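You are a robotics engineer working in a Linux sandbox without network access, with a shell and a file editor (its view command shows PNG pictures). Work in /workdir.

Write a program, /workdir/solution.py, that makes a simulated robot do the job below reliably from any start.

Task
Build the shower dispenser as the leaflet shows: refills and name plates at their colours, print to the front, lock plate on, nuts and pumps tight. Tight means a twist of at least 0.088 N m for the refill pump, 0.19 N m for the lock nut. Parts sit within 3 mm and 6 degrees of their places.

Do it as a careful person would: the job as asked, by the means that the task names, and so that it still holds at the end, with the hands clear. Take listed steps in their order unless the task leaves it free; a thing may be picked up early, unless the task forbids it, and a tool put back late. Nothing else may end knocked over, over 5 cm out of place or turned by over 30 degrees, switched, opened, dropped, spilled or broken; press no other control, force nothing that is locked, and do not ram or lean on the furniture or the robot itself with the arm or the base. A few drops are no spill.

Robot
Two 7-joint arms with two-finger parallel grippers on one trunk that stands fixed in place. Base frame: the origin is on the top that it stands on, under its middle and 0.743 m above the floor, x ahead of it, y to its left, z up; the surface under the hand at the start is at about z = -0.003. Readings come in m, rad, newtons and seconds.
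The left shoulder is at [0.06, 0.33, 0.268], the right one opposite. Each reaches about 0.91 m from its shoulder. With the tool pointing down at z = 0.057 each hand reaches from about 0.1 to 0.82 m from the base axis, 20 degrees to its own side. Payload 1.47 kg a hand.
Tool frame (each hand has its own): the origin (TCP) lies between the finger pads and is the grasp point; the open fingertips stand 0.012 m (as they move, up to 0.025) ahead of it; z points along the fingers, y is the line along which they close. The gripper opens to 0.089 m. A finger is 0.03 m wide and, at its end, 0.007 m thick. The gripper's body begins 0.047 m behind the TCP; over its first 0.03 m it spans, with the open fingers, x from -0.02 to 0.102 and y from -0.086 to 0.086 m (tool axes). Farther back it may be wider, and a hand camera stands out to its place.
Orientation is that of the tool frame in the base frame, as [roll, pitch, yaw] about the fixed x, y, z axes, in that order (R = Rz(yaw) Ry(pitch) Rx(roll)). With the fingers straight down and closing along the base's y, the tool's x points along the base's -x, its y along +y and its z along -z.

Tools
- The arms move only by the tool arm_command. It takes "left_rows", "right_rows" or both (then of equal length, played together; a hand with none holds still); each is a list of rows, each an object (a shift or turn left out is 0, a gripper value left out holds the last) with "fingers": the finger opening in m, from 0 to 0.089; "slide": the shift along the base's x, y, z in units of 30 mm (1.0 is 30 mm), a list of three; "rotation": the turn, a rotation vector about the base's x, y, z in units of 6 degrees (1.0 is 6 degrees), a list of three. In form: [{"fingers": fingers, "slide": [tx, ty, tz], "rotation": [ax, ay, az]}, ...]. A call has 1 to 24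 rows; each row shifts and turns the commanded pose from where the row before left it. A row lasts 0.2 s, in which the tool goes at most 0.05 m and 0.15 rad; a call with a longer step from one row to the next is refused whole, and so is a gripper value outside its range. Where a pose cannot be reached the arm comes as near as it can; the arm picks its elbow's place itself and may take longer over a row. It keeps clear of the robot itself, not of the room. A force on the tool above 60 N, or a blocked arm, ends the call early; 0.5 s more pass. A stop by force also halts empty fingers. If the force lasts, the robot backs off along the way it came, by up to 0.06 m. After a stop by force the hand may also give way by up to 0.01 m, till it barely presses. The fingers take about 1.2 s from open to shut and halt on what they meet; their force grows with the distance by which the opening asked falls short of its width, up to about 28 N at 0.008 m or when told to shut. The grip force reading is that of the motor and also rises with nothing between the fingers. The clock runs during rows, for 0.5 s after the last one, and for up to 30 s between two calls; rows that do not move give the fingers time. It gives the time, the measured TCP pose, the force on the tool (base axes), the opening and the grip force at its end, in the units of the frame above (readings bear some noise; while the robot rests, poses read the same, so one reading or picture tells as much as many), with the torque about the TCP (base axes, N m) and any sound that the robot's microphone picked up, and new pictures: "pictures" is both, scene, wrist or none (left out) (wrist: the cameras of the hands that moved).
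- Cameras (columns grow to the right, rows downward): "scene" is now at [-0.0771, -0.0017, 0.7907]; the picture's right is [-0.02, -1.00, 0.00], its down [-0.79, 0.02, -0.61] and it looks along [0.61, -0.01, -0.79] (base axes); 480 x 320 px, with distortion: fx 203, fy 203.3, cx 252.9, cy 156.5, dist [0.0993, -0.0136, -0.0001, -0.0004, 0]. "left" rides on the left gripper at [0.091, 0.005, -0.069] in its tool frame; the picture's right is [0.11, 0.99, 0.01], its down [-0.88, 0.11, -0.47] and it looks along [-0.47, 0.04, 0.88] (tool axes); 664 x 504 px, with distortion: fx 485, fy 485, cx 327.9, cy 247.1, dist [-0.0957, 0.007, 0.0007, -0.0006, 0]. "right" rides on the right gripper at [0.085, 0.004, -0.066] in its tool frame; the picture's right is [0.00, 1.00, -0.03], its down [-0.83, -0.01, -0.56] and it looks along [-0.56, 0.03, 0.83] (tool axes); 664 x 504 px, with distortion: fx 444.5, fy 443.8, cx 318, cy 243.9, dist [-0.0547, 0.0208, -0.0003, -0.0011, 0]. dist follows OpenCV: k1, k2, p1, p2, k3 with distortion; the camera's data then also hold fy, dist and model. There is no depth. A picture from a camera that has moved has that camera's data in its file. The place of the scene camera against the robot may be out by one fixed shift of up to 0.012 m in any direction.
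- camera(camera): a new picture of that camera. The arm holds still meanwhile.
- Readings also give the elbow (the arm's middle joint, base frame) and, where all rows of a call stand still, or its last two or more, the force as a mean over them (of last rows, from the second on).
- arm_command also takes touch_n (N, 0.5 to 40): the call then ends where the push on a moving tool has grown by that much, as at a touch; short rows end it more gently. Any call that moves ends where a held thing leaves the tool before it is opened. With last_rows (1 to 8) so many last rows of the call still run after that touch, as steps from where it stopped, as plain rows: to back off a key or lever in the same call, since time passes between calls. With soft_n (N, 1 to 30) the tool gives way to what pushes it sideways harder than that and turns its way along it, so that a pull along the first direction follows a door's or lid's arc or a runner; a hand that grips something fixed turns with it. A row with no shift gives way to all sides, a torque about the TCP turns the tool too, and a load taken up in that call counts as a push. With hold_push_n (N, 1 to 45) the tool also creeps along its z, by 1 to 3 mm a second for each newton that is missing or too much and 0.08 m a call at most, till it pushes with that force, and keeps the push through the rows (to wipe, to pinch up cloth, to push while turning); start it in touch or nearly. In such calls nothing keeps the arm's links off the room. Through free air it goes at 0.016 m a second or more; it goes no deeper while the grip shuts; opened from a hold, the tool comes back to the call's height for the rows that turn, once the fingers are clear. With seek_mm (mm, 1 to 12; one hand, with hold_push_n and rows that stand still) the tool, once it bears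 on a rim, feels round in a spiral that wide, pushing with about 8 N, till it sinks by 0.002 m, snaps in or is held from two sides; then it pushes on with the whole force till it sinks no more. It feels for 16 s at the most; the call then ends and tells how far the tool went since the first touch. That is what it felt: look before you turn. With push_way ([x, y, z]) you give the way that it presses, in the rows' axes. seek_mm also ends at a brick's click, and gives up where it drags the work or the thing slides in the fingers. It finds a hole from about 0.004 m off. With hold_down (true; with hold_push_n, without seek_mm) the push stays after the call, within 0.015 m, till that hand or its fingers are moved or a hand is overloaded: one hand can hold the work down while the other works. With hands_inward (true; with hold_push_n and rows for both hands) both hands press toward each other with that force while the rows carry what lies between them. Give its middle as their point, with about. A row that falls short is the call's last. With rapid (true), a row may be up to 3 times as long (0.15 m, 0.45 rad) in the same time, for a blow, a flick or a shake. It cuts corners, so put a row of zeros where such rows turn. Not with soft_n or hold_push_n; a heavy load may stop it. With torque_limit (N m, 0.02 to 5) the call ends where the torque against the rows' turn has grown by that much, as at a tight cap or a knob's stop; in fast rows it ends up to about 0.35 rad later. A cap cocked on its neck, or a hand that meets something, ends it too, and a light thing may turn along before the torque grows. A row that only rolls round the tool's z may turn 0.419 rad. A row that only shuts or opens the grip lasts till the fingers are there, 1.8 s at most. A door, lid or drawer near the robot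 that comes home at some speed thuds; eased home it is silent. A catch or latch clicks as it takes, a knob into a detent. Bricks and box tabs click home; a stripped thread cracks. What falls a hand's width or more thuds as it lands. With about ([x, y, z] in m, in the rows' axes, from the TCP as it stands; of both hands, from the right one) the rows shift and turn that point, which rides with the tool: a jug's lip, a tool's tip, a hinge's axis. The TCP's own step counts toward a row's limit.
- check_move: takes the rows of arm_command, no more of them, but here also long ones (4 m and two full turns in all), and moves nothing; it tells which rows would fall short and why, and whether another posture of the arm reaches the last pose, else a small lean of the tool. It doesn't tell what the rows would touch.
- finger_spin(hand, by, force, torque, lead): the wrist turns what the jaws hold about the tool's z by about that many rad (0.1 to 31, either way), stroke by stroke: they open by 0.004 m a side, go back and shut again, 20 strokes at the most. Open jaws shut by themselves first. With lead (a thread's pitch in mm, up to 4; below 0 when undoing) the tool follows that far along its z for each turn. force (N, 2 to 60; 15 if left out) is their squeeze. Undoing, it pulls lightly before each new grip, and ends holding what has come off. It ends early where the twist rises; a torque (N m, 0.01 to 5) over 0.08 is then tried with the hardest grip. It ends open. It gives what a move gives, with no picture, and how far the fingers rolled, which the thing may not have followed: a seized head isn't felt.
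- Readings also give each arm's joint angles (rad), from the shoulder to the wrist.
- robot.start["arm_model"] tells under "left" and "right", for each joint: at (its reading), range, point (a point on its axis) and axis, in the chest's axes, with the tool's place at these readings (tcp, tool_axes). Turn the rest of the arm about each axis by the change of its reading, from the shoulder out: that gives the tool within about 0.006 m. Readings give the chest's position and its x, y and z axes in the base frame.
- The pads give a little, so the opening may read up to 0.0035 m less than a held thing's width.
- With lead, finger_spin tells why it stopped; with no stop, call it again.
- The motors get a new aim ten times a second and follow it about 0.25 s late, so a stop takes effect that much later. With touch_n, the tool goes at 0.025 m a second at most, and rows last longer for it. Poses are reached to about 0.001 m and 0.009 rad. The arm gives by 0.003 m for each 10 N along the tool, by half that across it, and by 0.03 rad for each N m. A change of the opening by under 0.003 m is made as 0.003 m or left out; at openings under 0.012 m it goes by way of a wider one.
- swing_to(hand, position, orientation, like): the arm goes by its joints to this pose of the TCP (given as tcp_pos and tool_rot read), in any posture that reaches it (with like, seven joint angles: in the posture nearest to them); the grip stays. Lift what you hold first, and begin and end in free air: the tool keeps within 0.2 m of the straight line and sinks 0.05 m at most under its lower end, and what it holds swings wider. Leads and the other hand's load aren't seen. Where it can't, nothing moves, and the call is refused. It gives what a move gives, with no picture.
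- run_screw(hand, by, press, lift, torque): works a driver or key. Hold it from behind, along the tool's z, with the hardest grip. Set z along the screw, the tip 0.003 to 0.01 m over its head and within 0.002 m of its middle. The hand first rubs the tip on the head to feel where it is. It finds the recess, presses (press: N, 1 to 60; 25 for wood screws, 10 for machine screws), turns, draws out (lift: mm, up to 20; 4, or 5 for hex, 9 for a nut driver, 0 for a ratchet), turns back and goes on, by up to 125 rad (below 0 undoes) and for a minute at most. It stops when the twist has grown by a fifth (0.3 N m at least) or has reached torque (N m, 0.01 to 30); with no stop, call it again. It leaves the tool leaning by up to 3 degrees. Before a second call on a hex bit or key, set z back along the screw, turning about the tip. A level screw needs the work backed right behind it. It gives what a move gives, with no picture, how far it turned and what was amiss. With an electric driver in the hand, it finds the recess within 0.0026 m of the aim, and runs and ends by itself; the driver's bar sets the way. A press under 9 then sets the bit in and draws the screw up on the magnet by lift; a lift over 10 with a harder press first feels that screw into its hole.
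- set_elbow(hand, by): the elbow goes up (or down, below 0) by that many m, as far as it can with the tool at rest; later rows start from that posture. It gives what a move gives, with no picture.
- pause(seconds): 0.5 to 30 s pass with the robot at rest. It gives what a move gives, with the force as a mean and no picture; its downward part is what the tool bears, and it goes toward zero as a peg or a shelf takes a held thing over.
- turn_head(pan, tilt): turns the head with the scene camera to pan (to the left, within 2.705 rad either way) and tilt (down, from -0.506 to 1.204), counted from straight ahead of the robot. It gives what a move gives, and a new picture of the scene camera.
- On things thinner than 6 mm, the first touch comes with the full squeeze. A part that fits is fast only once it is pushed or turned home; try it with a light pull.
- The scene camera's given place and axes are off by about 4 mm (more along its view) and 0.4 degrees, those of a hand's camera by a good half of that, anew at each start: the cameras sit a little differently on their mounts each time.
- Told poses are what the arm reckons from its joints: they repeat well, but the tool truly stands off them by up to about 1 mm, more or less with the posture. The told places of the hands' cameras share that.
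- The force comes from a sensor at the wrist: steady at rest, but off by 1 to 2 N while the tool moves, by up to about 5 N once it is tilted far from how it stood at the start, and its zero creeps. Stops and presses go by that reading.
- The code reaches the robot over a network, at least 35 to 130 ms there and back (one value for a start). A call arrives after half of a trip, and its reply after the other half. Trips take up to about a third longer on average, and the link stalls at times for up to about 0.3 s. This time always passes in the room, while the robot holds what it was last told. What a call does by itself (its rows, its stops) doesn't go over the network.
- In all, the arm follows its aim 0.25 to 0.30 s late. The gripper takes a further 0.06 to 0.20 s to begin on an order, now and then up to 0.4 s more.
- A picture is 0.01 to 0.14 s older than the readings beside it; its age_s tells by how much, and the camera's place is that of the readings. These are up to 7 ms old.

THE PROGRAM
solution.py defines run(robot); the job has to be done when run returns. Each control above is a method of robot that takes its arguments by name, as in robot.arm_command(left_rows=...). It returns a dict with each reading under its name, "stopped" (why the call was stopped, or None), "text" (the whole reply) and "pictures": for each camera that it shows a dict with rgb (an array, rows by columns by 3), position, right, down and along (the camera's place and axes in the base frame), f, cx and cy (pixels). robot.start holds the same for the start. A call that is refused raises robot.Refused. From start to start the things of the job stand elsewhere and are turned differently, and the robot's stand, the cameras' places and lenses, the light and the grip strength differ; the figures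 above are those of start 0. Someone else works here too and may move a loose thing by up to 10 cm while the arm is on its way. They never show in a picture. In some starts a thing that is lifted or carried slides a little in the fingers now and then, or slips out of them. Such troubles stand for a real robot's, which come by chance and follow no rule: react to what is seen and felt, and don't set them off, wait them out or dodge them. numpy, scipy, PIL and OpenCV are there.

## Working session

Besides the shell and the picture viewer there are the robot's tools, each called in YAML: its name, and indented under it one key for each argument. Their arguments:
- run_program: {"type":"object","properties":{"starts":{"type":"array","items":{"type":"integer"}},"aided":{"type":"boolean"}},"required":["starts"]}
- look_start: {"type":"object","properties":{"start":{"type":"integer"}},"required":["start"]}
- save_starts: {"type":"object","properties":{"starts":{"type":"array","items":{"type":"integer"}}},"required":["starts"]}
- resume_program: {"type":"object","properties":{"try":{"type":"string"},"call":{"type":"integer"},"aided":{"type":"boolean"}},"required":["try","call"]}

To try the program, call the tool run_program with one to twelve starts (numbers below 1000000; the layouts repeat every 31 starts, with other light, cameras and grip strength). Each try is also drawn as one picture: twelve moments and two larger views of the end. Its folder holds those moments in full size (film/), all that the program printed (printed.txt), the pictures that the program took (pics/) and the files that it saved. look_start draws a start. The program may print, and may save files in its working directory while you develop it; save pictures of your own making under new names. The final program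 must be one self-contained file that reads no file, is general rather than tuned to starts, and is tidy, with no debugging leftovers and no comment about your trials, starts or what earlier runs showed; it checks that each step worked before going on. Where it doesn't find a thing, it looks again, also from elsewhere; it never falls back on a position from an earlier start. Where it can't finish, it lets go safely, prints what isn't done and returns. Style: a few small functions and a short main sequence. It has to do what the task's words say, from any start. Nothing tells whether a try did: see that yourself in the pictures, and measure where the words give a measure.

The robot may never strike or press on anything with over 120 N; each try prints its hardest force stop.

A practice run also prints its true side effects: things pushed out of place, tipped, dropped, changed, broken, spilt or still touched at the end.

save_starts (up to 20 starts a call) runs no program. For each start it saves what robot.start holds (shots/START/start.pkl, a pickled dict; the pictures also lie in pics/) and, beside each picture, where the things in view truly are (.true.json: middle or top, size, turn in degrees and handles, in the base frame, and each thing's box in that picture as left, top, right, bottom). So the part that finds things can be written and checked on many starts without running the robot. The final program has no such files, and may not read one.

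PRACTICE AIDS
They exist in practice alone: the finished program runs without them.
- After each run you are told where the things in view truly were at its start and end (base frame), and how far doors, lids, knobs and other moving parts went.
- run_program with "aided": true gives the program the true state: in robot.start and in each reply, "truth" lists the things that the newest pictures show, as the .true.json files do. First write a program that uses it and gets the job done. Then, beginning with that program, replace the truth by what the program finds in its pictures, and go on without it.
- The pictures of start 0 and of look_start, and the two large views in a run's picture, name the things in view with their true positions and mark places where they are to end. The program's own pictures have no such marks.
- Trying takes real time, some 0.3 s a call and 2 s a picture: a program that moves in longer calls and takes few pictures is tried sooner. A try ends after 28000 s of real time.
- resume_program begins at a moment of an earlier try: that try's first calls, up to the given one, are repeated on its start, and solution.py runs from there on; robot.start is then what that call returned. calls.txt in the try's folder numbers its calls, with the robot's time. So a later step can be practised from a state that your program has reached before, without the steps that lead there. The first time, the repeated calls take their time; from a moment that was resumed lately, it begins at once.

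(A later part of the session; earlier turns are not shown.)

```bash
cd /workdir && cat src/e_bench.py src/g_job.py
```

```text
# ---------------------------------------------------------------- the bench

FREE_AIR, OVERVIEW, SLIDING = 195, 340, (3, 3, 0, 0, 0, 0.05)
AREA = (230, -560), (780, 560)


class Bench:
    """What is known to be on the table, and the arms' ways above it."""

    def __init__(self, robot):
        self.right, self.left = self.arms = Arm(robot, 'right', -1), Arm(robot, 'left', 1)
        self.stand = self.leaflet = None
        self.wanted, self.loose, self.mounted, self.fixtures, self.overview = [], [], [], [], []
        self.missed = []  # tool poses at which a part could not be taken
        self.pump_turn = 0.0  # from catching on its thread to tight

    @property
    def table(self):
        return self.stand.place[2]

    def others(self, *but):
        return [thing for thing in [self.stand, self.leaflet] + self.loose + self.mounted if thing and thing not in but]

    def clearance(self, shape, poses, part):
        """How near the shape comes to any thing but the part, in any of these poses."""
        points = np.vstack([thing.surface() for thing in self.others(part) + self.fixtures])
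        reach = np.max([[abs(s.x) + s.hx, abs(s.y) + s.hy, s.z1] for s in shape], 0) + 20
        points = np.vstack([apply(inv(pose), points) for pose in poses])
        near = points[(np.abs(points[:, :2]) < reach[:2]).all(1) & (points[:, 2] < reach[2])]
        return min(solid_distance(s, near).min(initial=20) for s in shape)

    def safe_height(self, pose, load):
        """From this height on, the tool and its load can turn and travel freely."""
        hanging = pose[2, 3] - apply(pose, load.surface())[:, 2].min() if load else 0
        height = FREE_AIR + max(hanging, 25)
        while self.leaflet and self.leaflet.distance([*pose[:2, 3], height + 50]) < 135:
            height += 5
        return height

    def way_up(self, arm, pose, load):
        climb = max(0, self.safe_height(pose, load) - pose[2, 3])
        return [arm.within_reach(frame(z=z) @ pose) for z in np.linspace(0, climb, int(np.ceil(climb / 30)) + 1)]

    def fly(self, arm, goal):
        """Takes the tool to the goal, or as near above it as is safe."""
        height = max(self.safe_height(pose, arm.load) for pose in (arm.aim, goal))
        start, end = (frame(z=max(0, height - pose[2, 3])) @ pose for pose in (arm.aim, goal))
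        arm.move(*self.way_up(arm, arm.aim, arm.load)[1:], arm.within_reach(start))
        arm.swing(arm.within_reach(end, margin=15))
        arm.move(self.way_up(arm, goal, arm.load)[-1])

    def park(self, arm):
        if norm((arm.pose - arm.home)[:2, 3]) > 30:
            self.fly(arm, arm.home)

    def travel(self, arm, goal):
        self.park(self.left if arm is self.right else self.right)
        self.fly(arm, goal)

    def descend(self, arm, goal):
        arm.move(*self.way_up(arm, goal, arm.load)[::-1], touch_n=5)

    def look(self, arm, point, yaw, pitch=0, height=FREE_AIR):
        """A picture of the point from the side yaw."""
        pose = frame(*point[:2], height, rz=yaw) @ frame(x=130 + 300 * pitch) @ down(0, pitch)
        while arm.side * arm.bearing(pose) > OUTWARDS:
            pose = frame(y=-5 * arm.side) @ pose
        self.travel(arm, arm.within_reach(pose, margin=20))
        arm.grip(WIDE_OPEN)
        return arm.picture()

    def look_over(self, arm, y):
        return [self.look(arm, (480, y), yaw, height=OVERVIEW) for yaw in (pi / 2, 0, -pi / 2)]

    def move_stand(self, pose):
        shift = pose @ inv(self.stand.pose)
        for thing in [self.stand] + self.mounted:
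            thing.pose = shift @ thing.pose

    def assembly(self):
        """The stand and what is mounted on it, as one thing."""
        places = [apply(inv(self.stand.pose), part.place) for part in self.mounted]
        return replace(self.stand, added=[s._replace(x=s.x + x, y=s.y + y, z0=s.z0 + z, z1=s.z1 + z)
                                          for part, (x, y, z) in zip(self.mounted, places) for s in part.shape])

    def sight_stand(self, views):
        self.move_stand(confirm(*refine(self.assembly(), views, self.loose, sigma=SLIDING)))


def find_stand(stand, views):
    found = islice(search(stand.at(frame(z=stand.place[2])), views, (250, -330), (780, 330), 3, turns(90)), 4)
    return best(refine(guess.at(guess.pose @ flip), views, sigma=SLIDING, slack=8)
                for guess in found for flip in (frame(), frame(y=-28, rz=pi), frame(rz=pi)))[0]


def calibrate(bench, arm, views):
    """Measures the stand from several sides, and with it the mount and the colour cast of the arm's camera."""
    stand, front = bench.stand, heading(-bench.stand.pose[:, 1])
    for yaw, pitch in ((0, 0.35), (0.8, -0.35), (pi / 2, 0), (pi, 0.35), (pi + 0.8, -0.35), (-pi / 2, 0)):
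        with suppress(Setback):
            views = views + [bench.look(arm, stand.place, front + yaw, pitch)]

    def in_camera(x, view):
        return inv(view.pose @ frame(*x[5:])) @ stand.pose @ frame(*x[:3], rz=x[3]) @ np.diag([1 + x[4]] * 3 + [1])

    for _ in range(3):
        x, fit = fit_edges(stand, views, (), in_camera, np.array([5, 5, 5, 0.05, 0.03, 3, 3, 5] + [0.005] * 3), 10)
        stand = Thing('stand', stand.pose @ frame(*x[:3], rz=x[3]), stand.size * (1 + x[4]))
        arm.mount_error = arm.mount_error @ frame(*x[5:])
    if fit < 0.65:
        arm.mount_error = np.eye(4)
        raise Setback('the pictures of the stand do not agree')
    deck = stand.point(*product((-100, -95, 95, 100), [-40], [DECK]))
    greys = np.vstack([view.colours(deck)[view.sees(deck)] for view in views])
    arm.grey = np.median(greys / greys.mean(1, keepdims=True), 0)
    bench.stand = stand
    return views


def get_bearings(bench):
    """Finds the stand and the leaflet, and tells the colour of each bay."""
    for arm in bench.left, bench.right:
        views = bench.look_over(arm, 0)
        bench.stand = find_stand(bench.stand or Thing('stand', frame(z=-4)), views)
        if not bench.leaflet:
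            views += [bench.look(arm, (330, 0), yaw, height=OVERVIEW) for yaw in (-0.6, 0.6)]
            leaflet = Thing('leaflet', frame(z=bench.table, rx=np.radians(65)))
            bench.leaflet = next(search(leaflet, views, (50, -350), (450, 350), 4, np.arange(0.8, 2.4, 0.03)))
        views = calibrate(bench, arm, views)
    return read_tags(bench.stand, views)


def guesses(bench, part, rest, height):
    """The likeliest free places in the overview for a part that rests so."""
    resting = part.at(frame(z=bench.table + (height + rest[2, 3]) * part.size - rest[2, 3]) @ rest)
    period = 2 * pi / (SYMMETRY.get(part.kind, 1) if resting.upright else 1)
    yaws = np.arange(0, period, 5 / norm(resting.surface()[:, :2], axis=1).max())
    found = islice(search(resting, bench.overview, *AREA, 2, yaws), 40)
    return islice((guess for guess in found if all(other.distance(guess.core()).min() > 0 for other in bench.others())), 6)


def detect(bench, part, rests, heights, least):
    """Adds the part to the loose things, if the overview shows it. Tells whether it does."""
    found, fit = best(settle(guess, bench.overview, bench.others() + guess.holders())
                      for rest, height in product(rests, heights) for guess in guesses(bench, part, rest, height))
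    if fit > least:
        bench.loose.append(found)
    return fit > least


def survey(bench):
    """Looks over the whole table for the stand and the parts that are still to be fitted."""
    bench.overview = bench.look_over(bench.right, -240) + bench.look_over(bench.left, 240)
    bench.loose = []
    stand, fit = refine(bench.assembly(), bench.overview, sigma=SLIDING)
    if fit < 0.55:
        stand = find_stand(bench.assembly(), bench.overview + bench.look_over(bench.left, 0))
    bench.move_stand(stand.pose)
    missing = [part for kind, height in LAID_OUT.items() for part in bench.wanted
               if part.kind == kind and not detect(bench, part, [frame()], [height], GOOD_FIT)]
    if missing:
        bench.overview += bench.look_over(bench.left, 0)
    for part in missing:
        detect(bench, part, FALLEN[part.kind], LANDINGS, 0.55) or detect(bench, part, [frame()], [LAID_OUT[part.kind]], FAIR_FIT)


def free_spots(bench):
    """Places on the table, the plainest first."""
    grid = np.moveaxis(np.mgrid[320:680:4, -360:360:4, 0:1][..., 0], 0, -1) + UP * bench.table
    edges = np.abs(consensus(bench.overview, grid, lambda view, at: edge_direction(view.colours(at))))
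    clutter = cv2.blur(edges ** 2, (19, 19))[9:-9:6, 9:-9:6].ravel()
    return grid[9:-9:6, 9:-9:6].reshape(-1, 3)[clutter.argsort()[:40]]
# ---------------------------------------------------------------- the job

def persist(tries, action, *arguments, unless=()):
    for left in reversed(range(tries)):
        try:
            return action(*arguments)
        except Setback as setback:
            if not left or isinstance(setback, unless):
                raise
            print(f'Once more, as {setback}.')


def fetch(bench, job, may_relay):
    """Picks up a part for the job, after resting it elsewhere if it has fallen over or is out of reach."""
    for _ in range(6):
        alike = [thing for thing in bench.loose if str(thing) == str(job.part)]
        if not alike:
            raise Setback(f'no {job.part} is to be seen')
        plan = to_seat(bench, alike, job)
        part = plan.part if plan else alike[-1]
        inspect(bench, part)
        if plan := to_seat(bench, [part], job):
            pick(bench, plan)
            return plan
        relay = (may_relay or not part.upright) and choose_relay(bench, part, job)
        if not relay:
            return None
        pick(bench, relay)
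        set_down(bench, relay.arm, relay.mate.pose @ relay.seat)


def seat_part(bench, job, plan):
    released = persist(3, insert, bench, plan, unless=Dropped)
    job.part.pose = job.mate.pose @ frame(z=(job.seat - plan.seat)[2, 3]) @ plan.seat
    if job.part.kind in THREADS:
        job.part.place[:2] = released.place[:2]


def fasten(bench, job, plan):
    """Screws the part tight. A pump is started again from another angle until its nozzle ends up to the front."""
    for again in (True, True, False):
        start = job.part.pose
        persist(2, screw, bench, plan.arm, job.part)
        job.part.pose = check_seat(bench, plan.arm, job.part)
        if job.part.kind != 'pump':
            return
        bench.pump_turn = turn_between(job.part.pose, start)[2]
        if not again or abs(turn_between(bench.stand.pose, job.part.pose)[2]) < 0.08:
            return
        unscrew(plan.arm, job.part)
        seat_part(bench, job, plan._replace(seat=frame(*plan.seat[:3, 3], rz=bench.pump_turn)))


def install(bench, job, may_relay):
    if plan := fetch(bench, job, may_relay):
        seat_part(bench, job, plan)
        if job.part.kind in THREADS:
            fasten(bench, job, plan)
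        else:
            check_seat(bench, plan.arm, job.part)
        bench.wanted.remove(job.part)
        bench.mounted.append(job.part)


def free_hands(bench):
    """Puts back what a hand still holds."""
    for arm in bench.arms:
        if arm.load:
            with suppress(Setback):
                persist(3, set_down, bench, arm, arm.picked_at, unless=Dropped)
        if arm.load:
            let_go(bench, arm)


def attempt(bench, job, may_relay):
    """Tries the job once. After a setback it frees the hands and looks at everything anew."""
    try:
        install(bench, job, may_relay)
    except Setback:
        free_hands(bench)
        survey(bench)
        raise


def do_step(bench, jobs):
    """Fits the parts of one step of the leaflet, the farthest first; one that is hemmed in waits for the others."""
    jobs = sorted(jobs, key=lambda job: -norm((job.mate.pose @ job.seat)[:3, 3] - bench.left.shoulder))
    for may_relay, job in product((False, False, True), jobs):
        if job.part in bench.wanted:
            persist(6, attempt, bench, job, may_relay)
    if any(job.part in bench.wanted for job in jobs):
        raise Setback(f'no hand can take a {jobs[0].part.kind} to its seat')


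def leaflet_steps(stand, tags):
    def job(kind, colour, mate, *place):
        return Job(Thing(kind, frame(), stand.size, colour), mate, frame(*np.multiply(place, stand.size)))

    refills = [job('refill', tags[x], stand, x, 0, DECK) for x in BAYS]
    return [refills,
            [job('name plate', tags[x], stand, x, SLOT_Y, DECK) for x in BAYS],
            [job('lock plate', None, stand, 0, 0, POST_TOP)],
            [job('nut', 'brass', stand, x, 0, NUT_SEAT) for x in POSTS],
            [job('pump', None, refill.part, 0, 0, PUMP_SEAT) for refill in refills]]


def run(robot):
    bench = Bench(robot)
    try:
        tags = persist(3, get_bearings, bench)
        steps = leaflet_steps(bench.stand, tags)
        bench.wanted = [job.part for jobs in steps for job in jobs]
        survey(bench)
        for jobs in steps:
            do_step(bench, jobs)
        print('The dispenser is built.')
    except Setback as setback:
        print(f'Stopped, as {setback}. Not fitted: {", ".join(map(str, bench.wanted)) or "all parts"}.')
    free_hands(bench)
    for arm in bench.arms:
        with suppress(Setback):
            persist(2, bench.park, arm)
```

```bash
cd /workdir && cat src/f_handling.py
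```

```text
# ---------------------------------------------------------------- choosing a grasp

# A seat is a pose against its mate; a grasp is the tool's pose against the part.
Job = namedtuple('Job', 'part mate seat')
Plan = namedtuple('Plan', 'arm part grasp width mate seat ease', defaults=[0])


def grasp_at(lowest, width, yaw, pitch=0):
    """The grasp whose fingertips come down to that height of the part."""
    return frame(z=lowest + 15 * abs(np.sin(pitch))) @ down(yaw, pitch) @ frame(z=-fingertip(width))


def slanted_grasps(part, side):
    """Grasps that serve both while the part lies with that side up and while it stands."""
    tips, width = np.multiply(HOLDS[part.kind].lying, part.size)
    for yaw, pitch in ((0, 0.6), (pi, 0.6 - pi / 2), (0, pi / 2), (pi, -pi / 2)):
        depth = min(12, part.shape[0].hy - 15 * np.cos(pitch) - 0.7)
        yield frame(rz=side) @ frame(x=-depth) @ grasp_at(tips, width, yaw, pitch), width


def grasps(bench, part):
    """The grasps for a part as it rests now, each with the part's width there."""
    hold = HOLDS[part.kind]
    if part.upright:
        tips, width = np.multiply(hold.standing, part.size)
        tips = max(tips, min(0.7, bench.table + 5 - part.place[2]))
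        return [(grasp_at(tips, width, yaw, pitch), width) for yaw, pitch in product(hold.yaws, hold.pitches)]
    if part.flipped().upright:
        flip = inv(part.pose) @ part.flipped().pose
        return [(flip @ grasp, width) for side in hold.yaws for grasp, width in slanted_grasps(part, side)]
    side = heading(part.pose[2])
    return list(slanted_grasps(part, np.round(side / (pi / 2)) * pi / 2 if part.kind in PRINT else side))


def jaw_room(bench, plan, pose):
    """How much room the hand has round the part at that pose, and with which opening."""
    arm, part, grasp, width = plan[:4]
    way = bench.way_up(arm, pose @ grasp, part.at(inv(grasp)))
    options = [(-np.inf, 0)]
    for play in (12, 5, 2.2):
        if play > max(options)[0]:
            gap = bench.clearance(hand_shape(width + 2 * play), way, part)
            options.append((min(play, gap), width + 2 * play))
    return max(options)


def ease(bench, plan, pose):
    """How well the arm can hold the part at that pose."""
    arm, tool = plan.arm, pose @ plan.grasp
    if (tool[2, 2] > -0.45 or abs(tool[2, 1]) > 0.5 or apply(tool, HAND_CORNERS)[:, 2].min() < bench.table + 10
            or arm.stretch(frame(z=HOLDS[plan.part.kind].rise) @ tool) > FARTHEST):
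        return -np.inf
    room = jaw_room(bench, plan, pose)[0]
    strain = 15 * max(0, abs(arm.wrist(tool)) - WRIST_RANGE) + 10 * norm(tool[:2, 2]) + (arm.stretch(tool) / 450) ** 4
    strain += 12 * sum(norm((tool - miss)[:3, 3]) < 12 and norm(turn_between(tool, miss)) < 0.3 for miss in bench.missed)
    return room - strain if room > 1.5 else -np.inf


def easiest(plans):
    return max((plan for plan in plans if plan.ease > -np.inf), key=lambda plan: plan.ease, default=None)


def choose(bench, parts, mate, seats, arms):
    """The easiest way to take one of the parts to one of the seats, if there is any."""
    known = {}

    def score(plan):
        total = -8 * (plan.part.kind == 'name plate' and plan.grasp[1, 0] > 0.9)  # the camera behind the slot
        for pose in plan.part.pose, mate.pose @ plan.seat:
            key = plan.arm, *np.round(pose @ plan.grasp, 2).flat
            if total > -np.inf and key not in known:
                known[key] = ease(bench, plan, pose)
            total += known.get(key, 0)
        return total

    plans = [Plan(arm, part, *grasp, mate, seat) for part in parts for arm, grasp, seat in product(arms, grasps(bench, part), seats)]
    return easiest(plan._replace(ease=score(plan)) for plan in plans)


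def to_seat(bench, parts, job):
    """A way to take one of the parts to where it is let go."""
    kind = job.part.kind
    start = job.seat @ frame(z=HOLDS[kind].release * job.part.size)
    yaws = [bench.pump_turn] if kind == 'pump' else [0] if kind in PRINT else turns(SYMMETRY[kind])
    turning = job.mate.pose @ job.seat @ grasp_at(*HOLDS[kind].standing, 0)
    limit = max(FARTHEST, min(arm.stretch(turning) for arm in bench.arms)) if kind in THREADS else np.inf
    return choose(bench, [part for part in parts if part.upright], job.mate, [start @ frame(rz=yaw) for yaw in yaws],
                  [arm for arm in bench.arms if arm.stretch(turning) <= limit])


def to_spot(bench, part, spot, rest, onward):
    """A way to rest the part on a spot of the table such that there is a way onward."""
    plans = []
    for stance in (frame(rz=yaw) @ rest for yaw in turns(8)):
        resting = part.at(spot.pose @ stance)
        if (bench.clearance(part.shape, [resting.pose], part) > 15
                and (plan := choose(bench, [part], spot, [stance], bench.arms)) and (then := onward(resting))):
            plans.append(plan._replace(ease=plan.ease + then.ease))
    return easiest(plans)


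def choose_relay(bench, part, job):
    """The next move with a part that cannot go straight to its seat: onto its feet, or else to where there is room for that."""
    def to_feet(part, spot):
        if part.kind == 'pump':
            return choose(bench, [part], job.mate, [job.seat @ frame(z=12, rz=yaw) for yaw in turns(12)], bench.arms)
        return to_spot(bench, part, spot, frame(), lambda standing: to_seat(bench, [standing], job))

    def to_room(part, spot):
        return part.kind in LYING and to_spot(bench, part, spot, lying, lambda laid: to_feet(laid, spot))

    lying = LYING.get(part.kind, frame()) @ frame(rz=0 if part.flipped().upright else -heading(part.pose[2]) - pi / 2)
    if choose(bench, [part], part, [frame()], bench.arms):
        for spot, way in product(free_spots(bench), (to_feet, to_room)):
            if plan := way(part, Thing('table', frame(*spot))):
                return plan


# ---------------------------------------------------------------- handling

def find_print(part, views, others):
    """The part, turned so that its front is where print is seen, if any is."""
    twins = [part.at(part.pose @ frame(rz=yaw)) for yaw in turns(SYMMETRY[part.kind])]
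    twin, score = best((twin, lettering(twin, view, others)) for twin, view in product(twins, views))
    return twin if score > 0.05 else None


def inspect(bench, part):
    """Measures a loose part from opposite sides, and goes on round it until its print is seen."""
    arm = bench.left if part.place[1] > 0 else bench.right
    views, others = [], bench.others(part) + part.holders()
    first = heading(part.pose[:, 0]) + (3 * pi / 4 if part.kind == 'refill' else pi / 2)
    for turn in (0, pi / 2, pi / 4, -pi / 4):
        views += [bench.look(arm, part.core().mean(0), first + turn + side) for side in (0, pi)]
        part.pose = confirm(*settle(part, views, others, (0, 0.12, -0.12)), least=0.55)
        if read := find_print(part, views, others) if part.kind in PRINT else part:
            break
    if not read and part.kind == 'name plate':
        read = find_print(part.flipped(), views, bench.others(part))
    if not read and part.upright:
        raise Setback(f'no print is seen on the {part}')
    part.pose = (read or part).pose


def pick(bench, plan):
    arm, part, grasp, width = plan[:4]
    opening = jaw_room(bench, plan, part.pose)[1]
    above = frame(z=part.surface()[:, 2].max() + 35 - (part.pose @ grasp)[2, 3])
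    bench.travel(arm, part.pose @ grasp)
    arm.grip(opening)
    bench.missed.append(part.pose @ grasp)
    bench.descend(arm, above @ part.pose @ grasp)
    leeway = 3, 3, 0, 0, 0, 0.02 * (part.kind != 'nut')
    part.pose = confirm(*refine(part, [arm.picture()], bench.others(part) + part.holders(), sigma=leeway))
    arm.grip(min(opening, width + 6))
    arm.push(above @ part.pose @ grasp, part.pose @ grasp, touch_n=4)
    if (arm.pose - part.pose @ grasp)[2, 3] > 4.5:
        raise Setback(f'something is in the way to the {part}')
    arm.grip(0)
    if abs(arm.width - width) > 2.5:
        arm.grip(opening)
        raise Setback(f'the jaws did not close on the {part}')
    bench.missed.pop()
    x, _, z = apply(inv(arm.pose), (part.pose @ grasp)[:3, 3])
    arm.load, arm.picked_at = part.at(frame(x, 0, z) @ inv(grasp)), part.pose
    bench.loose.remove(part)
    bench.fixtures += part.holders() if part.kind == 'pump' and part.place[2] < POST_TOP else []


def see_load(bench, arm):
    """Sees how the load sits in the fingers. Returns the picture, with the load blanked out."""
    view = arm.picture()
    load, others = arm.load.at(arm.pose @ arm.load.pose), bench.others()
    pivot = frame(*apply(arm.pose, 15 * UP), rz=heading(arm.pose[:, 1]) - pi / 2)
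    yaw = 0.02 if load.kind in ('name plate', 'pump') else 0.003
    (sunk, sunk_fit), (askew, askew_fit) = (
        best(refine(load.at(frame(z=-drop) @ load.pose), [view], others, sigma=sigma, slack=slack, pivot=pivot) for drop in drops)
        for sigma, slack, drops in (((0.12, 0.25, 2, 0, 0.004, yaw), 1, range(-3, 19, 3)),
                                    ((2, 0.3, 3, 0, 0.07, yaw), 10, (0, 10, 22, 36))))
    load = askew if askew_fit > max(FAIR_FIT, sunk_fit + 0.2) else sunk
    arm.load.pose = inv(arm.pose) @ load.pose
    view.blank(load.surface())
    return view


def let_go(bench, arm):
    """Opens the jaws as far as there is room. Returns the load as it was let go."""
    part, arm.load = arm.load.at(arm.pose @ arm.load.pose), None
    opening = jaw_room(bench, (arm, part, inv(part.pose) @ arm.pose, arm.width), part.pose)[1]
    arm.grip(opening)
    return part


def set_down(bench, arm, pose):
    """Rests the load on whatever is under that pose."""
    bench.travel(arm, pose @ inv(arm.load.pose))
    see_load(bench, arm)
    tool = pose @ inv(arm.load.pose)
    bench.descend(arm, frame(z=8) @ tool)
    arm.push(*(frame(z=z) @ tool for z in range(6, -8, -2)), touch_n=3)
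    bench.loose.append(let_go(bench, arm))


def take_aim(bench, plan, views):
    views.append(see_load(bench, plan.arm))
    bench.sight_stand(views)
    if plan.mate is not bench.stand:
        plan.mate.pose = refine(plan.mate, views, bench.others(plan.mate), sigma=(1, 1, 0, 0, 0, 0), slack=2)[0].pose


def insert(bench, plan):
    """Lowers the load into its seat, feeling for it if need be. Returns it as it was let go."""
    arm, hold, views = plan.arm, HOLDS[plan.part.kind], []
    entry = (hold.entry - hold.release) * plan.part.size

    def tool(height):
        return frame(z=height) @ plan.mate.pose @ plan.seat @ inv(arm.load.pose)

    def stuck():
        return (arm.pose - tool(0))[2, 3] > max(0.35 * entry, 2)

    bench.travel(arm, min((tool(0) @ frame(y=aside) for aside in (-80, 80)), key=arm.stretch))
    take_aim(bench, plan, views)
    bench.travel(arm, tool(0))
    bench.descend(arm, tool(entry + 12))
    take_aim(bench, plan, views)
    arm.push(*map(tool, (entry + 6, entry + 3, entry, entry - 2, 0.5, -1, -2.5)), touch_n=4)
    if stuck():
        arm.rows([{}] * 4, hold_push_n=4, push_way=[0, 0, -1])
        see_load(bench, arm)
    if stuck():
        arm.rows([{}] * 2, hold_push_n=5, push_way=[0, 0, -1], seek_mm=3)
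    if stuck() or norm((arm.pose - tool(0))[:2, 3]) > 5:
        raise Setback(f'the {plan.part} does not go into its seat')
    return let_go(bench, arm)


def check_seat(bench, arm, part):
    """Makes sure that the part is where its pose says. Returns its pose as it is seen."""
    views = [arm.picture()]
    for turn in (0.6, -0.6, None):
        seen, fit = best(refine(part.turned(yaw), views, bench.others(part), sigma=(1, 1, 0.5, 0, 0, 0.05))
                         for yaw in ((0, 0.1, -0.1) if part.kind == 'pump' else (0,)))
        if fit > FAIR_FIT and norm(seen.place - part.place) < 3:
            return seen.pose
        if turn:
            views.append(bench.look(arm, part.place, heading(-bench.stand.pose[:, 1]) + turn, height=260))
            before = bench.stand.pose
            bench.sight_stand(views[1:])
            part.pose = bench.stand.pose @ inv(before) @ part.pose
    raise Setback(f'the {part} is not in its place')


# ---------------------------------------------------------------- threads

def turning_poses(part):
    tips, width = THREADS[part.kind].tips * part.size, HOLDS[part.kind].standing[1] * part.size
    return [part.pose @ grasp_at(tips, width, yaw) for yaw in HOLDS[part.kind].yaws]


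def wind_up(arm, part, way):
    """Opens round a threaded part and winds the wrist up for a stroke: way 1 undoes it, -1 tightens it."""
    start = max(turning_poses(part), key=lambda tool: (-way * arm.wrist(tool) - WRIST_RANGE) % (2 * pi))
    turn = arm.wrist(start) - arm.wrist(arm.aim)
    arm.grip(THREADS[part.kind].opening * part.size)
    arm.move(start @ frame(rz=turn), touch_n=5)
    arm.roll(turn, 0.4)
    return inv(arm.pose) @ part.pose


def tighten(arm, twist):
    """Turns on in small steps until the twist is well passed or the jaws slip. Tells whether it was passed."""
    arm.grip(0)
    most = -np.inf
    for _ in range(25):
        arm.roll(-0.025, 1)
        if (first := arm.twist) > twist:
            arm.call('pause', seconds=0.5)
            most = max(most, min(first, arm.twist + 0.01))
        if most > min(twist, arm.twist) + 0.07 or arm.wrist(arm.aim) < -WRIST_RANGE - 0.2:
            break
    return most > twist + 0.015


def screw(bench, arm, part):
    """Turns a part that has caught on its thread, stroke by stroke, until it is tight."""
    thread, start = THREADS[part.kind], min(turning_poses(part), key=lambda tool: abs(arm.wrist(tool)))
    bench.travel(arm, start)
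    arm.grip(thread.opening * part.size + 6)
    bench.descend(arm, start)
    try:
        for _ in range(20):
            held, slack = wind_up(arm, part, -1), arm.twist
            arm.grip(HOLDS[part.kind].standing[1] * part.size - 2)
            tight = arm.roll(-WRIST_RANGE - arm.wrist(arm.aim), 0.2, torque_limit=0.07) and tighten(arm, slack + thread.twist)
            part.pose = frame(*part.place, rz=heading((arm.pose @ held)[:, 0]))
            if tight:
                return
        raise Setback(f'the {part} does not get tight')
    finally:
        arm.grip(thread.opening * part.size + 6)


def unscrew(arm, part):
    """Undoes a threaded part and lifts it off."""
    for _ in range(6):
        held = wind_up(arm, part, 1)
        arm.grip(0)
        arm.roll(WRIST_RANGE - arm.wrist(arm.aim), 0.2)
        part.pose = frame(*part.place, rz=heading((arm.pose @ held)[:, 0]))
    held = wind_up(arm, part, 1) @ frame(z=HOLDS[part.kind].release * part.size)
    arm.grip(0)
    arm.load, arm.picked_at = part.at(held), arm.pose @ held
    arm.move(frame(z=20) @ arm.aim, touch_n=4)
```

```bash
cd /workdir && cat dev/tail.py dev/drop.sh dev/lg.sh dev/rv.py dev/resume.py build.sh; ls runs | tail -8; ls runs/027_start2
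```

```text
# ---- development only
import pickle as _pk, sys as _sys, time as _time, traceback as _tb, base64 as _b64
np.set_printoptions(precision=1, suppress=True, linewidth=200)
_L = open('log.txt', 'w'); _S = dict(n=0, clock=0, fits=[], views=[])
def _who(k=2):
    names = []; f = _sys._getframe(k)
    while f and len(names) < 3:
        if f.f_code.co_name not in ('rows', 'push', 'settle', '<listcomp>', 'g', 'persist', '<genexpr>', 'best', 'seat_part', 'attempt', 'install', 'do_step', 'fetch'): names.append(f.f_code.co_name)
        f = f.f_back
    return '<'.join(names)
def _log(*a): print(_S['n'], '%.0f' % _S['clock'], *a, file=_L, flush=True)
_print = print
def print(*a, **k):
    if 'file' not in k: _log('##', *a); a = (_S['n'],) + tuple(str(x)[:170] for x in a)
    _print(*a, **k)
def _ang(P): return np.degrees([heading(P[:, 0]), np.arccos(min(1, abs(P[2, 2])))])
class _Spy:
    def __init__(s, r): s.r = r; s.Refused = r.Refused; s.start = r.start
    def __getattr__(s, name):
        def g(**k):
            _S['n'] += 1
            try: r = getattr(s.r, name)(**k)
            except s.Refused as e: _log('REFUSED', name, k, e); raise
            if 'clock' in r: _S['clock'] = r['clock']
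            h = k.get('hand') or ('left' if 'left_rows' in k else 'right' if 'right_rows' in k else None)
            if h: _log(' ', _who(3), h[0], np.multiply(r[h + '_tcp_pos'], 1000), 'y%.1f' % np.degrees(r[h + '_tool_rot'][2]), 'F', r[h + '_force'], 'T', r[h + '_ft_torque'][2], 'w%.1f' % (r[h + '_width'] * 1000), np.array(r[h + '_joint angles']) if name == 'swing_to' else '', (r['stopped'] or '')[:130])
            extra = [x for x in r['text'].split('\n') if x and not x.startswith(('left', 'right', 'chest', 'head', 'clock', 'stopped', 'pic', 'truth'))]
            if extra and name != 'camera': _log('   TEXT', str(extra)[:300])
            if name == 'camera' and 'truth' in r: _S['truth'] = r['truth']
            return r
        return g
def _wrap(name, after):
    f = globals()[name]
    def g(*a, **k):
        t = _time.process_time(); r = f(*a, **k); _S['dt'] = _time.process_time() - t; after(r, *a, **k); return r
    globals()[name] = g
_T = lambda t: t and (t.kind, t.pose.copy(), t.size, t.colour)
_vinit = View.__init__
def _vi(s, picture, arm):
    _vinit(s, picture, arm); s.n = _S['n']
    _pk.dump((s.n, {k: v for k, v in picture.items() if k != 'rgb'}, cv2.imencode('.png', picture['rgb'])[1], arm.name, arm.pose, arm.width, _S.get('truth')), _V); _V.flush()
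View.__init__ = _vi
_V = open('views.pkl', 'wb'); _F = open('fits.pkl', 'wb')
def _ref(r, thing, views, others=(), **k):
    _pk.dump((_S['n'], _who(3), _T(thing), [(v.n, v.arm.mount_error, v.arm.grey) for v in views], list(map(_T, others)), k, _T(r[0]), r[1]), _F); _F.flush()
    r[0].note = ('FIT', _who(3), thing, '%.2f' % r[1], r[0].place, _ang(r[0].pose), 'd', r[0].place - thing.place, np.degrees(turn_between(thing.pose, r[0].pose)))
    if _sys._getframe(2).f_code.co_name not in ('<genexpr>', 'settle'): _log(*r[0].note)
_wrap('best', lambda r, f: hasattr(r[0], 'note') and not (_sys._getframe(2).f_code.co_name == 'settle' and 'detect' in r[0].note[1]) and _log(*r[0].note))
_sinit = Setback.__init__
Setback.__init__ = lambda s, *a: (_sinit(s, *a), _log('SETBACK', _who(2), *a))[0]
_wrap('refine', _ref)
_wrap('fit_edges', lambda r, *a: len(r[0]) > 6 and _log('CALFIT %.2f' % r[1]))
_wrap('calibrate', lambda r, b, arm, v: _log('CAL', arm.name, b.stand.place, _ang(b.stand.pose), '%.4f' % b.stand.size, arm.mount_error[:3, 3], np.degrees(turn_between(frame(), arm.mount_error)), 'dt%.0f' % _S['dt']))
_wrap('choose_relay', lambda p, *a: _log('RELAY', p and ((p.mate.pose @ p.seat)[:3, 3], _ang(p.seat)), 'dt%.1f' % _S['dt']))
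_pick = pick
def g(b, p): _plan(p, b); return _pick(b, p)
pick = g
_plan = (lambda p, *a: _log('PLAN', p and (p.arm.name, str(p.part), _ang(p.grasp), [(np.round(jaw_room(a[0], p, P), 1), '%.1f' % p.arm.wrist(P @ p.grasp)) for P in (p.part.pose, p.mate.pose @ p.seat)]), 'dt%.1f' % _S['dt']))
_wrap('survey', lambda r, b: _log('SURVEY', [str(t) for t in b.loose], 'dt%.0f' % _S['dt']))
def _done(r, b, job, *k):
    _log('DONE' if job.part in b.mounted else 'DEFER', job.part); _save(b)
def _save(b):
    _pk.dump((_S['n'], [(a.mount_error, a.grey) for a in b.arms], _T(b.stand), _T(b.leaflet), list(map(_T, b.mounted)), list(map(_T, b.loose))), _C); _C.flush()
_C = open('states.pkl', 'wb')
_wrap('install', _done)
_wrap('free_hands', lambda r, b: (_log('FREED'), _save(b)))
_wrap('survey', lambda r, b: _save(b))
_DROP = {}
_fetch = fetch
def g(b, job, may):
    p = _fetch(b, job, may); k = job.part.kind
    rng = _S.setdefault('rng', np.random.default_rng(int(b.stand.place[0]) // 5 + 100 * len(_DROP)))
    left = sum(w.kind == k for w in b.wanted)
    if p and _DROP.get(k) and job.part is not _S.get('dropped') and rng.random() < _DROP[k] / left:
        _DROP[k] -= 1; a = p.arm; _S['dropped'] = job.part; d = (job.mate.pose @ job.seat - a.pose)[:3, 3] * [1, 1, 0]
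        b.travel(a, frame(*d * rng.random()) @ a.aim @ frame(rz=rng.normal() * 0.3))
        v = unit(d) * rng.random() * 0.8; a.aim = frame(*v * 90) @ a.aim; _log('DEVDROP', job.part)
        a.rows([{'slide': list(v), 'fingers': (a.width + 10) / 1000}] * 3); a.grip(0)
    return p
fetch = g
_RESUME = None
if _RESUME:
    _st = _pk.loads(_b64.b64decode(_RESUME)); _S['n'] = _st[0]; _steps = leaflet_steps; _survey = survey
    def get_bearings(b):
        for a, c in zip(b.arms, _st[1]): a.mount_error, a.grey = c
        b.stand, b.leaflet = Thing(*_st[2]), Thing(*_st[3]); _S['b'] = b
        return dict(zip(BAYS, TAGS))
    def leaflet_steps(stand, tags):
        steps = _steps(stand, tags)
        for job in sum(steps, []):
            for m in _st[4]:
                if m[0] == job.part.kind and norm((m[1] - job.mate.pose @ job.seat)[:3, 3]) < 9: job.part.pose = m[1]; _S['b'].mounted.append(job.part)
        return steps
    def survey(b):
        b.wanted = [p for p in b.wanted if p not in b.mounted]; _survey(b)
_run = run
def run(robot):
    try: _run(_Spy(robot))
    except Exception: _print(_tb.format_exc()[-900:])
    print('clock', _S['clock'], 'cpu %.0f' % _time.process_time())
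#!/bin/sh
# drop.sh refill nameplate lockplate nut pump  (edits the present solution.py)
sed -i "s/^_DROP = {}/_DROP = {'refill': $1, 'name plate': $2, 'lock plate': $3, 'nut': $4, 'pump': $5}/" /workdir/solution.py
#!/bin/sh
awk -v a=$2 -v b=$3 '$1>=a && $1<=b' /workdir/runs/$(echo $1 | sed 's/_/_start/')/log.txt | sed -e 's/<run//g; s/; the commanded pose.*//; s/<fetch<install//; s/<install//; s/<do_step//; s/stopped in row \([0-9]*\) ([a-z]* hand): /STOP\1 /; s/the force on the tool changed.*/touch/; s/the torque grew.*/torque/; s/it sank and bears.*/sank/; s/np.float64//g; s/  */ /g; s/\[ /[/g' | cut -c1-${4:-170}
import sys,pickle,glob,time; sys.path.insert(0,'/workdir/dev')
from mont import mont
from types import SimpleNamespace as NS
for f in sorted(glob.glob('/workdir/src/*.py')): exec(open(f).read())
np.set_printoptions(precision=2,suppress=True,linewidth=200)
def stream(p):
    f=open(p,'rb')
    while True:
        try: yield pickle.load(f)
        except Exception: return
class Run:
    def __init__(s,name):
        s.d=glob.glob('/workdir/runs/'+name.replace('_','_start') if 'start' not in name else name)[0]
        s.V={v[0]:v for v in stream(s.d+'/views.pkl')};s.F=list(stream(s.d+'/fits.pkl'));s.c={}
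        s.cal={}
        for f in s.F:
            for n,m,g in f[3]: s.cal[s.V[n][3]]=(m,g)
    def view(s,n,m=None,g=None):
        _,pic,png,name,pose,w,tr=s.V[n]
        if m is None: m,g=s.cal[name]
        v=View(dict(pic,rgb=cv2.imdecode(png,1)),NS(pose=pose,width=w,mount_error=m,grey=g,name=name));v.n=n;v.truth=tr
        return v
    def fit(s,f):
        n,who,t,vs,oth,k,res,sh=f
        return NS(n=n,who=who,thing=Thing(*t),views=[s.view(*v) for v in vs],others=[Thing(*o) for o in oth],k=k,res=Thing(*res),share=sh)
    def at(s,n): return [s.fit(f) for f in s.F if f[0]==n]
def overlay(v,things,others=(),size=500,pad=15,focus=None):
    UV=[]
    for t in things:
        P,_=outline(t.shape,apply(inv(t.pose),v.pose[:3,3]),2);P=apply(t.pose,P);UV.append(v.pixels(P[v.sees(P,[o for o in others if norm(o.place-t.place)>6])]))
    uv=np.vstack(UV);fo=uv if focus is None else v.pixels(things[focus].surface())
    if len(fo)<3: return np.zeros((10,10,3),np.uint8)
    lo=np.clip(fo.min(0)-pad,0,[600,440]).astype(int);hi=np.maximum(fo.max(0)+pad,lo+20).astype(int)
    im=v.lens['rgb'][lo[1]:hi[1],lo[0]:hi[0]];z=size/max(im.shape)
    im=cv2.resize((255*(im/255)**0.75).astype(np.uint8),None,fx=z,fy=z,interpolation=cv2.INTER_CUBIC)
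    for u,c in zip(UV,[(255,0,0),(0,255,0),(255,255,0)]*9):
        for p in (u-lo+.5)*z-.5: cv2.circle(im,tuple(np.round(p*16).astype(int)),14,c,-1,cv2.LINE_AA,4)
    return im
if __name__=='__main__':
    ims=[]
    for a in sys.argv[1:]:
        if '_' in a: R=Run(a);continue
        if a[0]=='v': ims.append(cv2.resize(R.view(int(a[1:])).lens['rgb'],(500,380),interpolation=cv2.INTER_AREA));continue
        F=R.at(int(a))
        for v in F[0].views[-3:]: ims.append(overlay(v,[f.res for f in F],F[-1].others,focus=0,pad=30))
    mont(ims,3)
import sys,pickle,base64,os,glob
sys.argv[1]=sys.argv[1].replace('_','_start')
f=open(f'/workdir/runs/{sys.argv[1]}/states.pkl','rb');S=[]
while True:
    try: S.append(pickle.load(f))
    except EOFError: break
print([s[0] for s in S]);s=[s for s in S if s[0]==int(sys.argv[2])][0]
os.system('/workdir/build.sh');t=open('/workdir/solution.py').read()
open('/workdir/solution.py','w').write(t.replace('_RESUME = None','_RESUME = %r'%base64.b64encode(pickle.dumps(s))))
#!/bin/sh
cd /workdir; cat src/*.py > solution.py; [ "$1" = final ] || cat dev/tail.py >> solution.py; python3 -m py_compile solution.py && wc -l solution.py; rm -rf __pycache__
025_start43
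025_start49
026_start43
026_start49
027_start1
027_start2
027_start3
027_start4
calls.txt
film
film.png
fits.pkl
log.txt
pics
printed.txt
solution.py
states.pkl
views.pkl
```

```bash
cd /workdir && cat dev/t20.py dev/t21.py dev/t13.py dev/st.py dev/ed.py
```

```text
# re-run surveys offline: t20.py run:index ...
from rv import *
def bench_at(name,k):
    R=Run(name);ns=[int(l.split()[0]) for l in open(R.d+'/log.txt') if ' SURVEY ' in l];n=ns[k]
    st=[s for s in stream(R.d+'/states.pkl') if s[0]==n][0]
    b=Bench(NS(start=pickle.load(open('/workdir/shots/0/start.pkl','rb'))))
    R.cal=dict(zip(('right','left'),st[1]))
    b.stand,b.leaflet,b.mounted=Thing(*st[2]),Thing(*st[3]),[Thing(*m) for m in st[4]]
    b.steps=leaflet_steps(b.stand,dict(zip(BAYS,TAGS)));M=list(b.mounted);b.mounted=[]
    for job in sum(b.steps,[]):
        m=[m for m in M if m.kind==job.part.kind and norm((m.pose-job.mate.pose@job.seat)[:3,3])<9]
        if m: job.part.pose=m[0].pose;b.mounted.append(job.part)
        else: b.wanted.append(job.part)
    f=[f for f in R.F if f[1].startswith('survey') and f[0]<=n][-1]
    V=[R.view(v[0]) for v in f[3]];extra=[R.view(v) for v in R.V if f[0]<v<=n];it=iter([V[:3],V[3:],extra,[]])
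    b.look_over=lambda *a:next(it);b.old=[Thing(*m) for m in st[5]];b.R=R
    return b
def ang(P): return np.degrees([heading(P[:,0]),np.arccos(np.clip(P[2,2],-1,1))]).round(0)
if __name__=='__main__':
  import rv
  od=rv.detect;ob=rv.best;last=[0]
  def nb(f): last[0]=ob(f);return last[0]
  rv.best=nb
  def nd(b,part,rests,heights,least):
    r=od(b,part,rests,heights,least);t,f=last[0]
    if t and (f<0.7 or least<0.6 or t.pose[2,2]<.9999): print('  ',t,'%.2f'%f,t.place.round(),ang(t.pose),r)
    return r
  rv.detect=nd
  for a in sys.argv[1:]:
    name,k=(a.split(':')+[0])[:2];b=bench_at(name,int(k));t0=time.time();survey(b)
    print(a,len(b.loose),'of',len(b.wanted),'%.0fs'%(time.time()-t0),'max shift %.1f'%max(min(norm(t.place-o.place) for o in b.old) for t in b.loose))
from t20 import *
def show(b,p):
    if not p: return print(None)
    print(p.arm.name,p.part,p.part.place.round(),ang(p.part.pose),'grasp',ang(p.grasp),'to',(p.mate.pose@p.seat)[:3,3].round(),ang(p.mate.pose@p.seat),[(np.round(jaw_room(b,p,P),1),'%.1f'%p.arm.wrist(P@p.grasp),ang(P@p.grasp)) for P in (p.part.pose,p.mate.pose@p.seat)])
for a in sys.argv[1:]:
    name,k=(a.split(':')+[0])[:2];b=bench_at(name,int(k));survey(b)
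    job=[j for j in sum(b.steps,[]) if j.part in b.wanted and any(str(t)==str(j.part) and not t.upright for t in b.loose)]+[j for j in sum(b.steps,[]) if j.part in b.wanted];job=job[0]
    part=[t for t in b.loose if str(t)==str(job.part)][-1];print(a,job.part)
    for _ in range(4):
        t0=time.time()
        if p:=to_seat(b,[part],job): show(b,p);break
        p=choose_relay(b,part,job);show(b,p);print('%.0fs'%(time.time()-t0))
        if not p: break
        part.pose=p.mate.pose@p.seat
# offline planning over all layouts from the truth
from rv import *
from truth import truth
def bench_of(L):
    T=truth(L);b=Bench(NS(start=pickle.load(open('/workdir/shots/0/start.pkl','rb'))));t=T['dispenser stand'][0];s=t['size'][0]/.2216
    def mk(t,kind,col=None,dy=0,dz=0): return Thing(kind,frame(*np.multiply(t['centre'][:2],1000),t['foot_top_z'][0]*1000+dz*s,rz=np.radians(t['yaw']))@frame(y=dy*s),s,col)
    b.stand=mk(t,'stand',dy=13.7);t=T['shower dispenser leaflet'][0]
    b.leaflet=Thing('leaflet',frame(*np.multiply(t['centre'][:2],1000),t['foot_top_z'][0]*1000,rz=np.radians(t['yaw']))@frame(y=-96,rx=np.radians(65)))
    for n,c in zip(('shampoo','conditioner','body wash'),TAGS): b.loose+=[mk(t,'refill',c) for t in T.get(n+' refill',[])]+[mk(t,'name plate',c) for t in T.get(n+' plate',[])]
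    b.loose+=[mk(t,'lock plate') for t in T.get('lock plate',[])]+[mk(t,'nut','brass') for t in T.get('lock nut',[])]+[mk(t,'pump',None,3.5,50) for t in T.get('refill pump',[])]
    return b
if __name__=='__main__':
  for L in range(31):
    b=bench_of(L);o=[];t0=time.time()
    for jobs in leaflet_steps(b.stand,dict(zip(BAYS,TAGS))):
        jobs=sorted(jobs, key=lambda job: -norm((job.mate.pose @ job.seat)[:3, 3] - b.left.shoulder))
        for at,job in product(range(2),jobs):
            if job.part in b.mounted: continue
            al=[t for t in b.loose if str(t)==str(job.part)];p=al and to_seat(b,al,job)
            if p: o.append(p.arm.name[0]+'%.0f/%.0f'%tuple(jaw_room(b,p,P)[0] for P in (p.part.pose,p.mate.pose@p.seat)))
            elif at==0 and al: o.append('.');continue
            else: o.append('RELAY '+str(job.part) if al else '?')
            if al: b.loose.remove(p.part if p else al[0])
            job.part.pose=job.mate.pose@job.seat;b.mounted.append(job.part)
        o.append('|')
    if 'RELAY' in str(o): print(L,*[x for x in o if '/' not in x],'%.0fs'%(time.time()-t0))
from rv import *
from collections import defaultdict
from itertools import groupby
G=defaultdict(list)
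for d in sorted(glob.glob('/workdir/runs/'+sys.argv[1]+'_*')):
    for (n,who,kind),F in groupby(stream(d+'/fits.pkl'),lambda f:(f[0],f[1].split('<')[0],f[2][0])):
        F=list(F);b=max(F,key=lambda f:f[7]);a=F[0]
        if who=='see_load':
            load=kind
            if b[7]>a[7]+.1: print(d[-7:],n,kind,'%.2f %.2f'%(a[7],b[7]),(b[6][1]-a[2][1])[:3,3].round(1),np.degrees(turn_between(a[2][1],b[6][1])).round(1))
        if who not in('detect','find_stand'): G[who,kind,load if who=='take_aim' else ''].append(b[7])
for k in sorted(G): print(*k,len(G[k]),np.percentile(G[k],[0,10,50,100]))
def sub(f,*pairs):
    p='/workdir/'+(f if '/' in f else 'src/'+f);s=open(p).read()
    for a,b in zip(pairs[::2],pairs[1::2]):
        assert s.count(a)==1,(s.count(a),a)
        s=s.replace(a,b)
    open(p,'w').write(s)
def between(f,a,b,new):
    p='/workdir/'+(f if '/' in f else 'src/'+f);s=open(p).read();i=s.index(a);j=s.index(b,i) if b else len(s)
    open(p,'w').write(s[:i]+new+s[j:])
```

```bash
cd /workdir && grep -n "^_DROP\|^_RESUME" solution.py; cp -r src /tmp/src_027; df -h /workdir | tail -1
```

```text
1293:_DROP = {}
1306:_RESUME = None
/dev/vda        252G  5.3G   76G   7% /
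```

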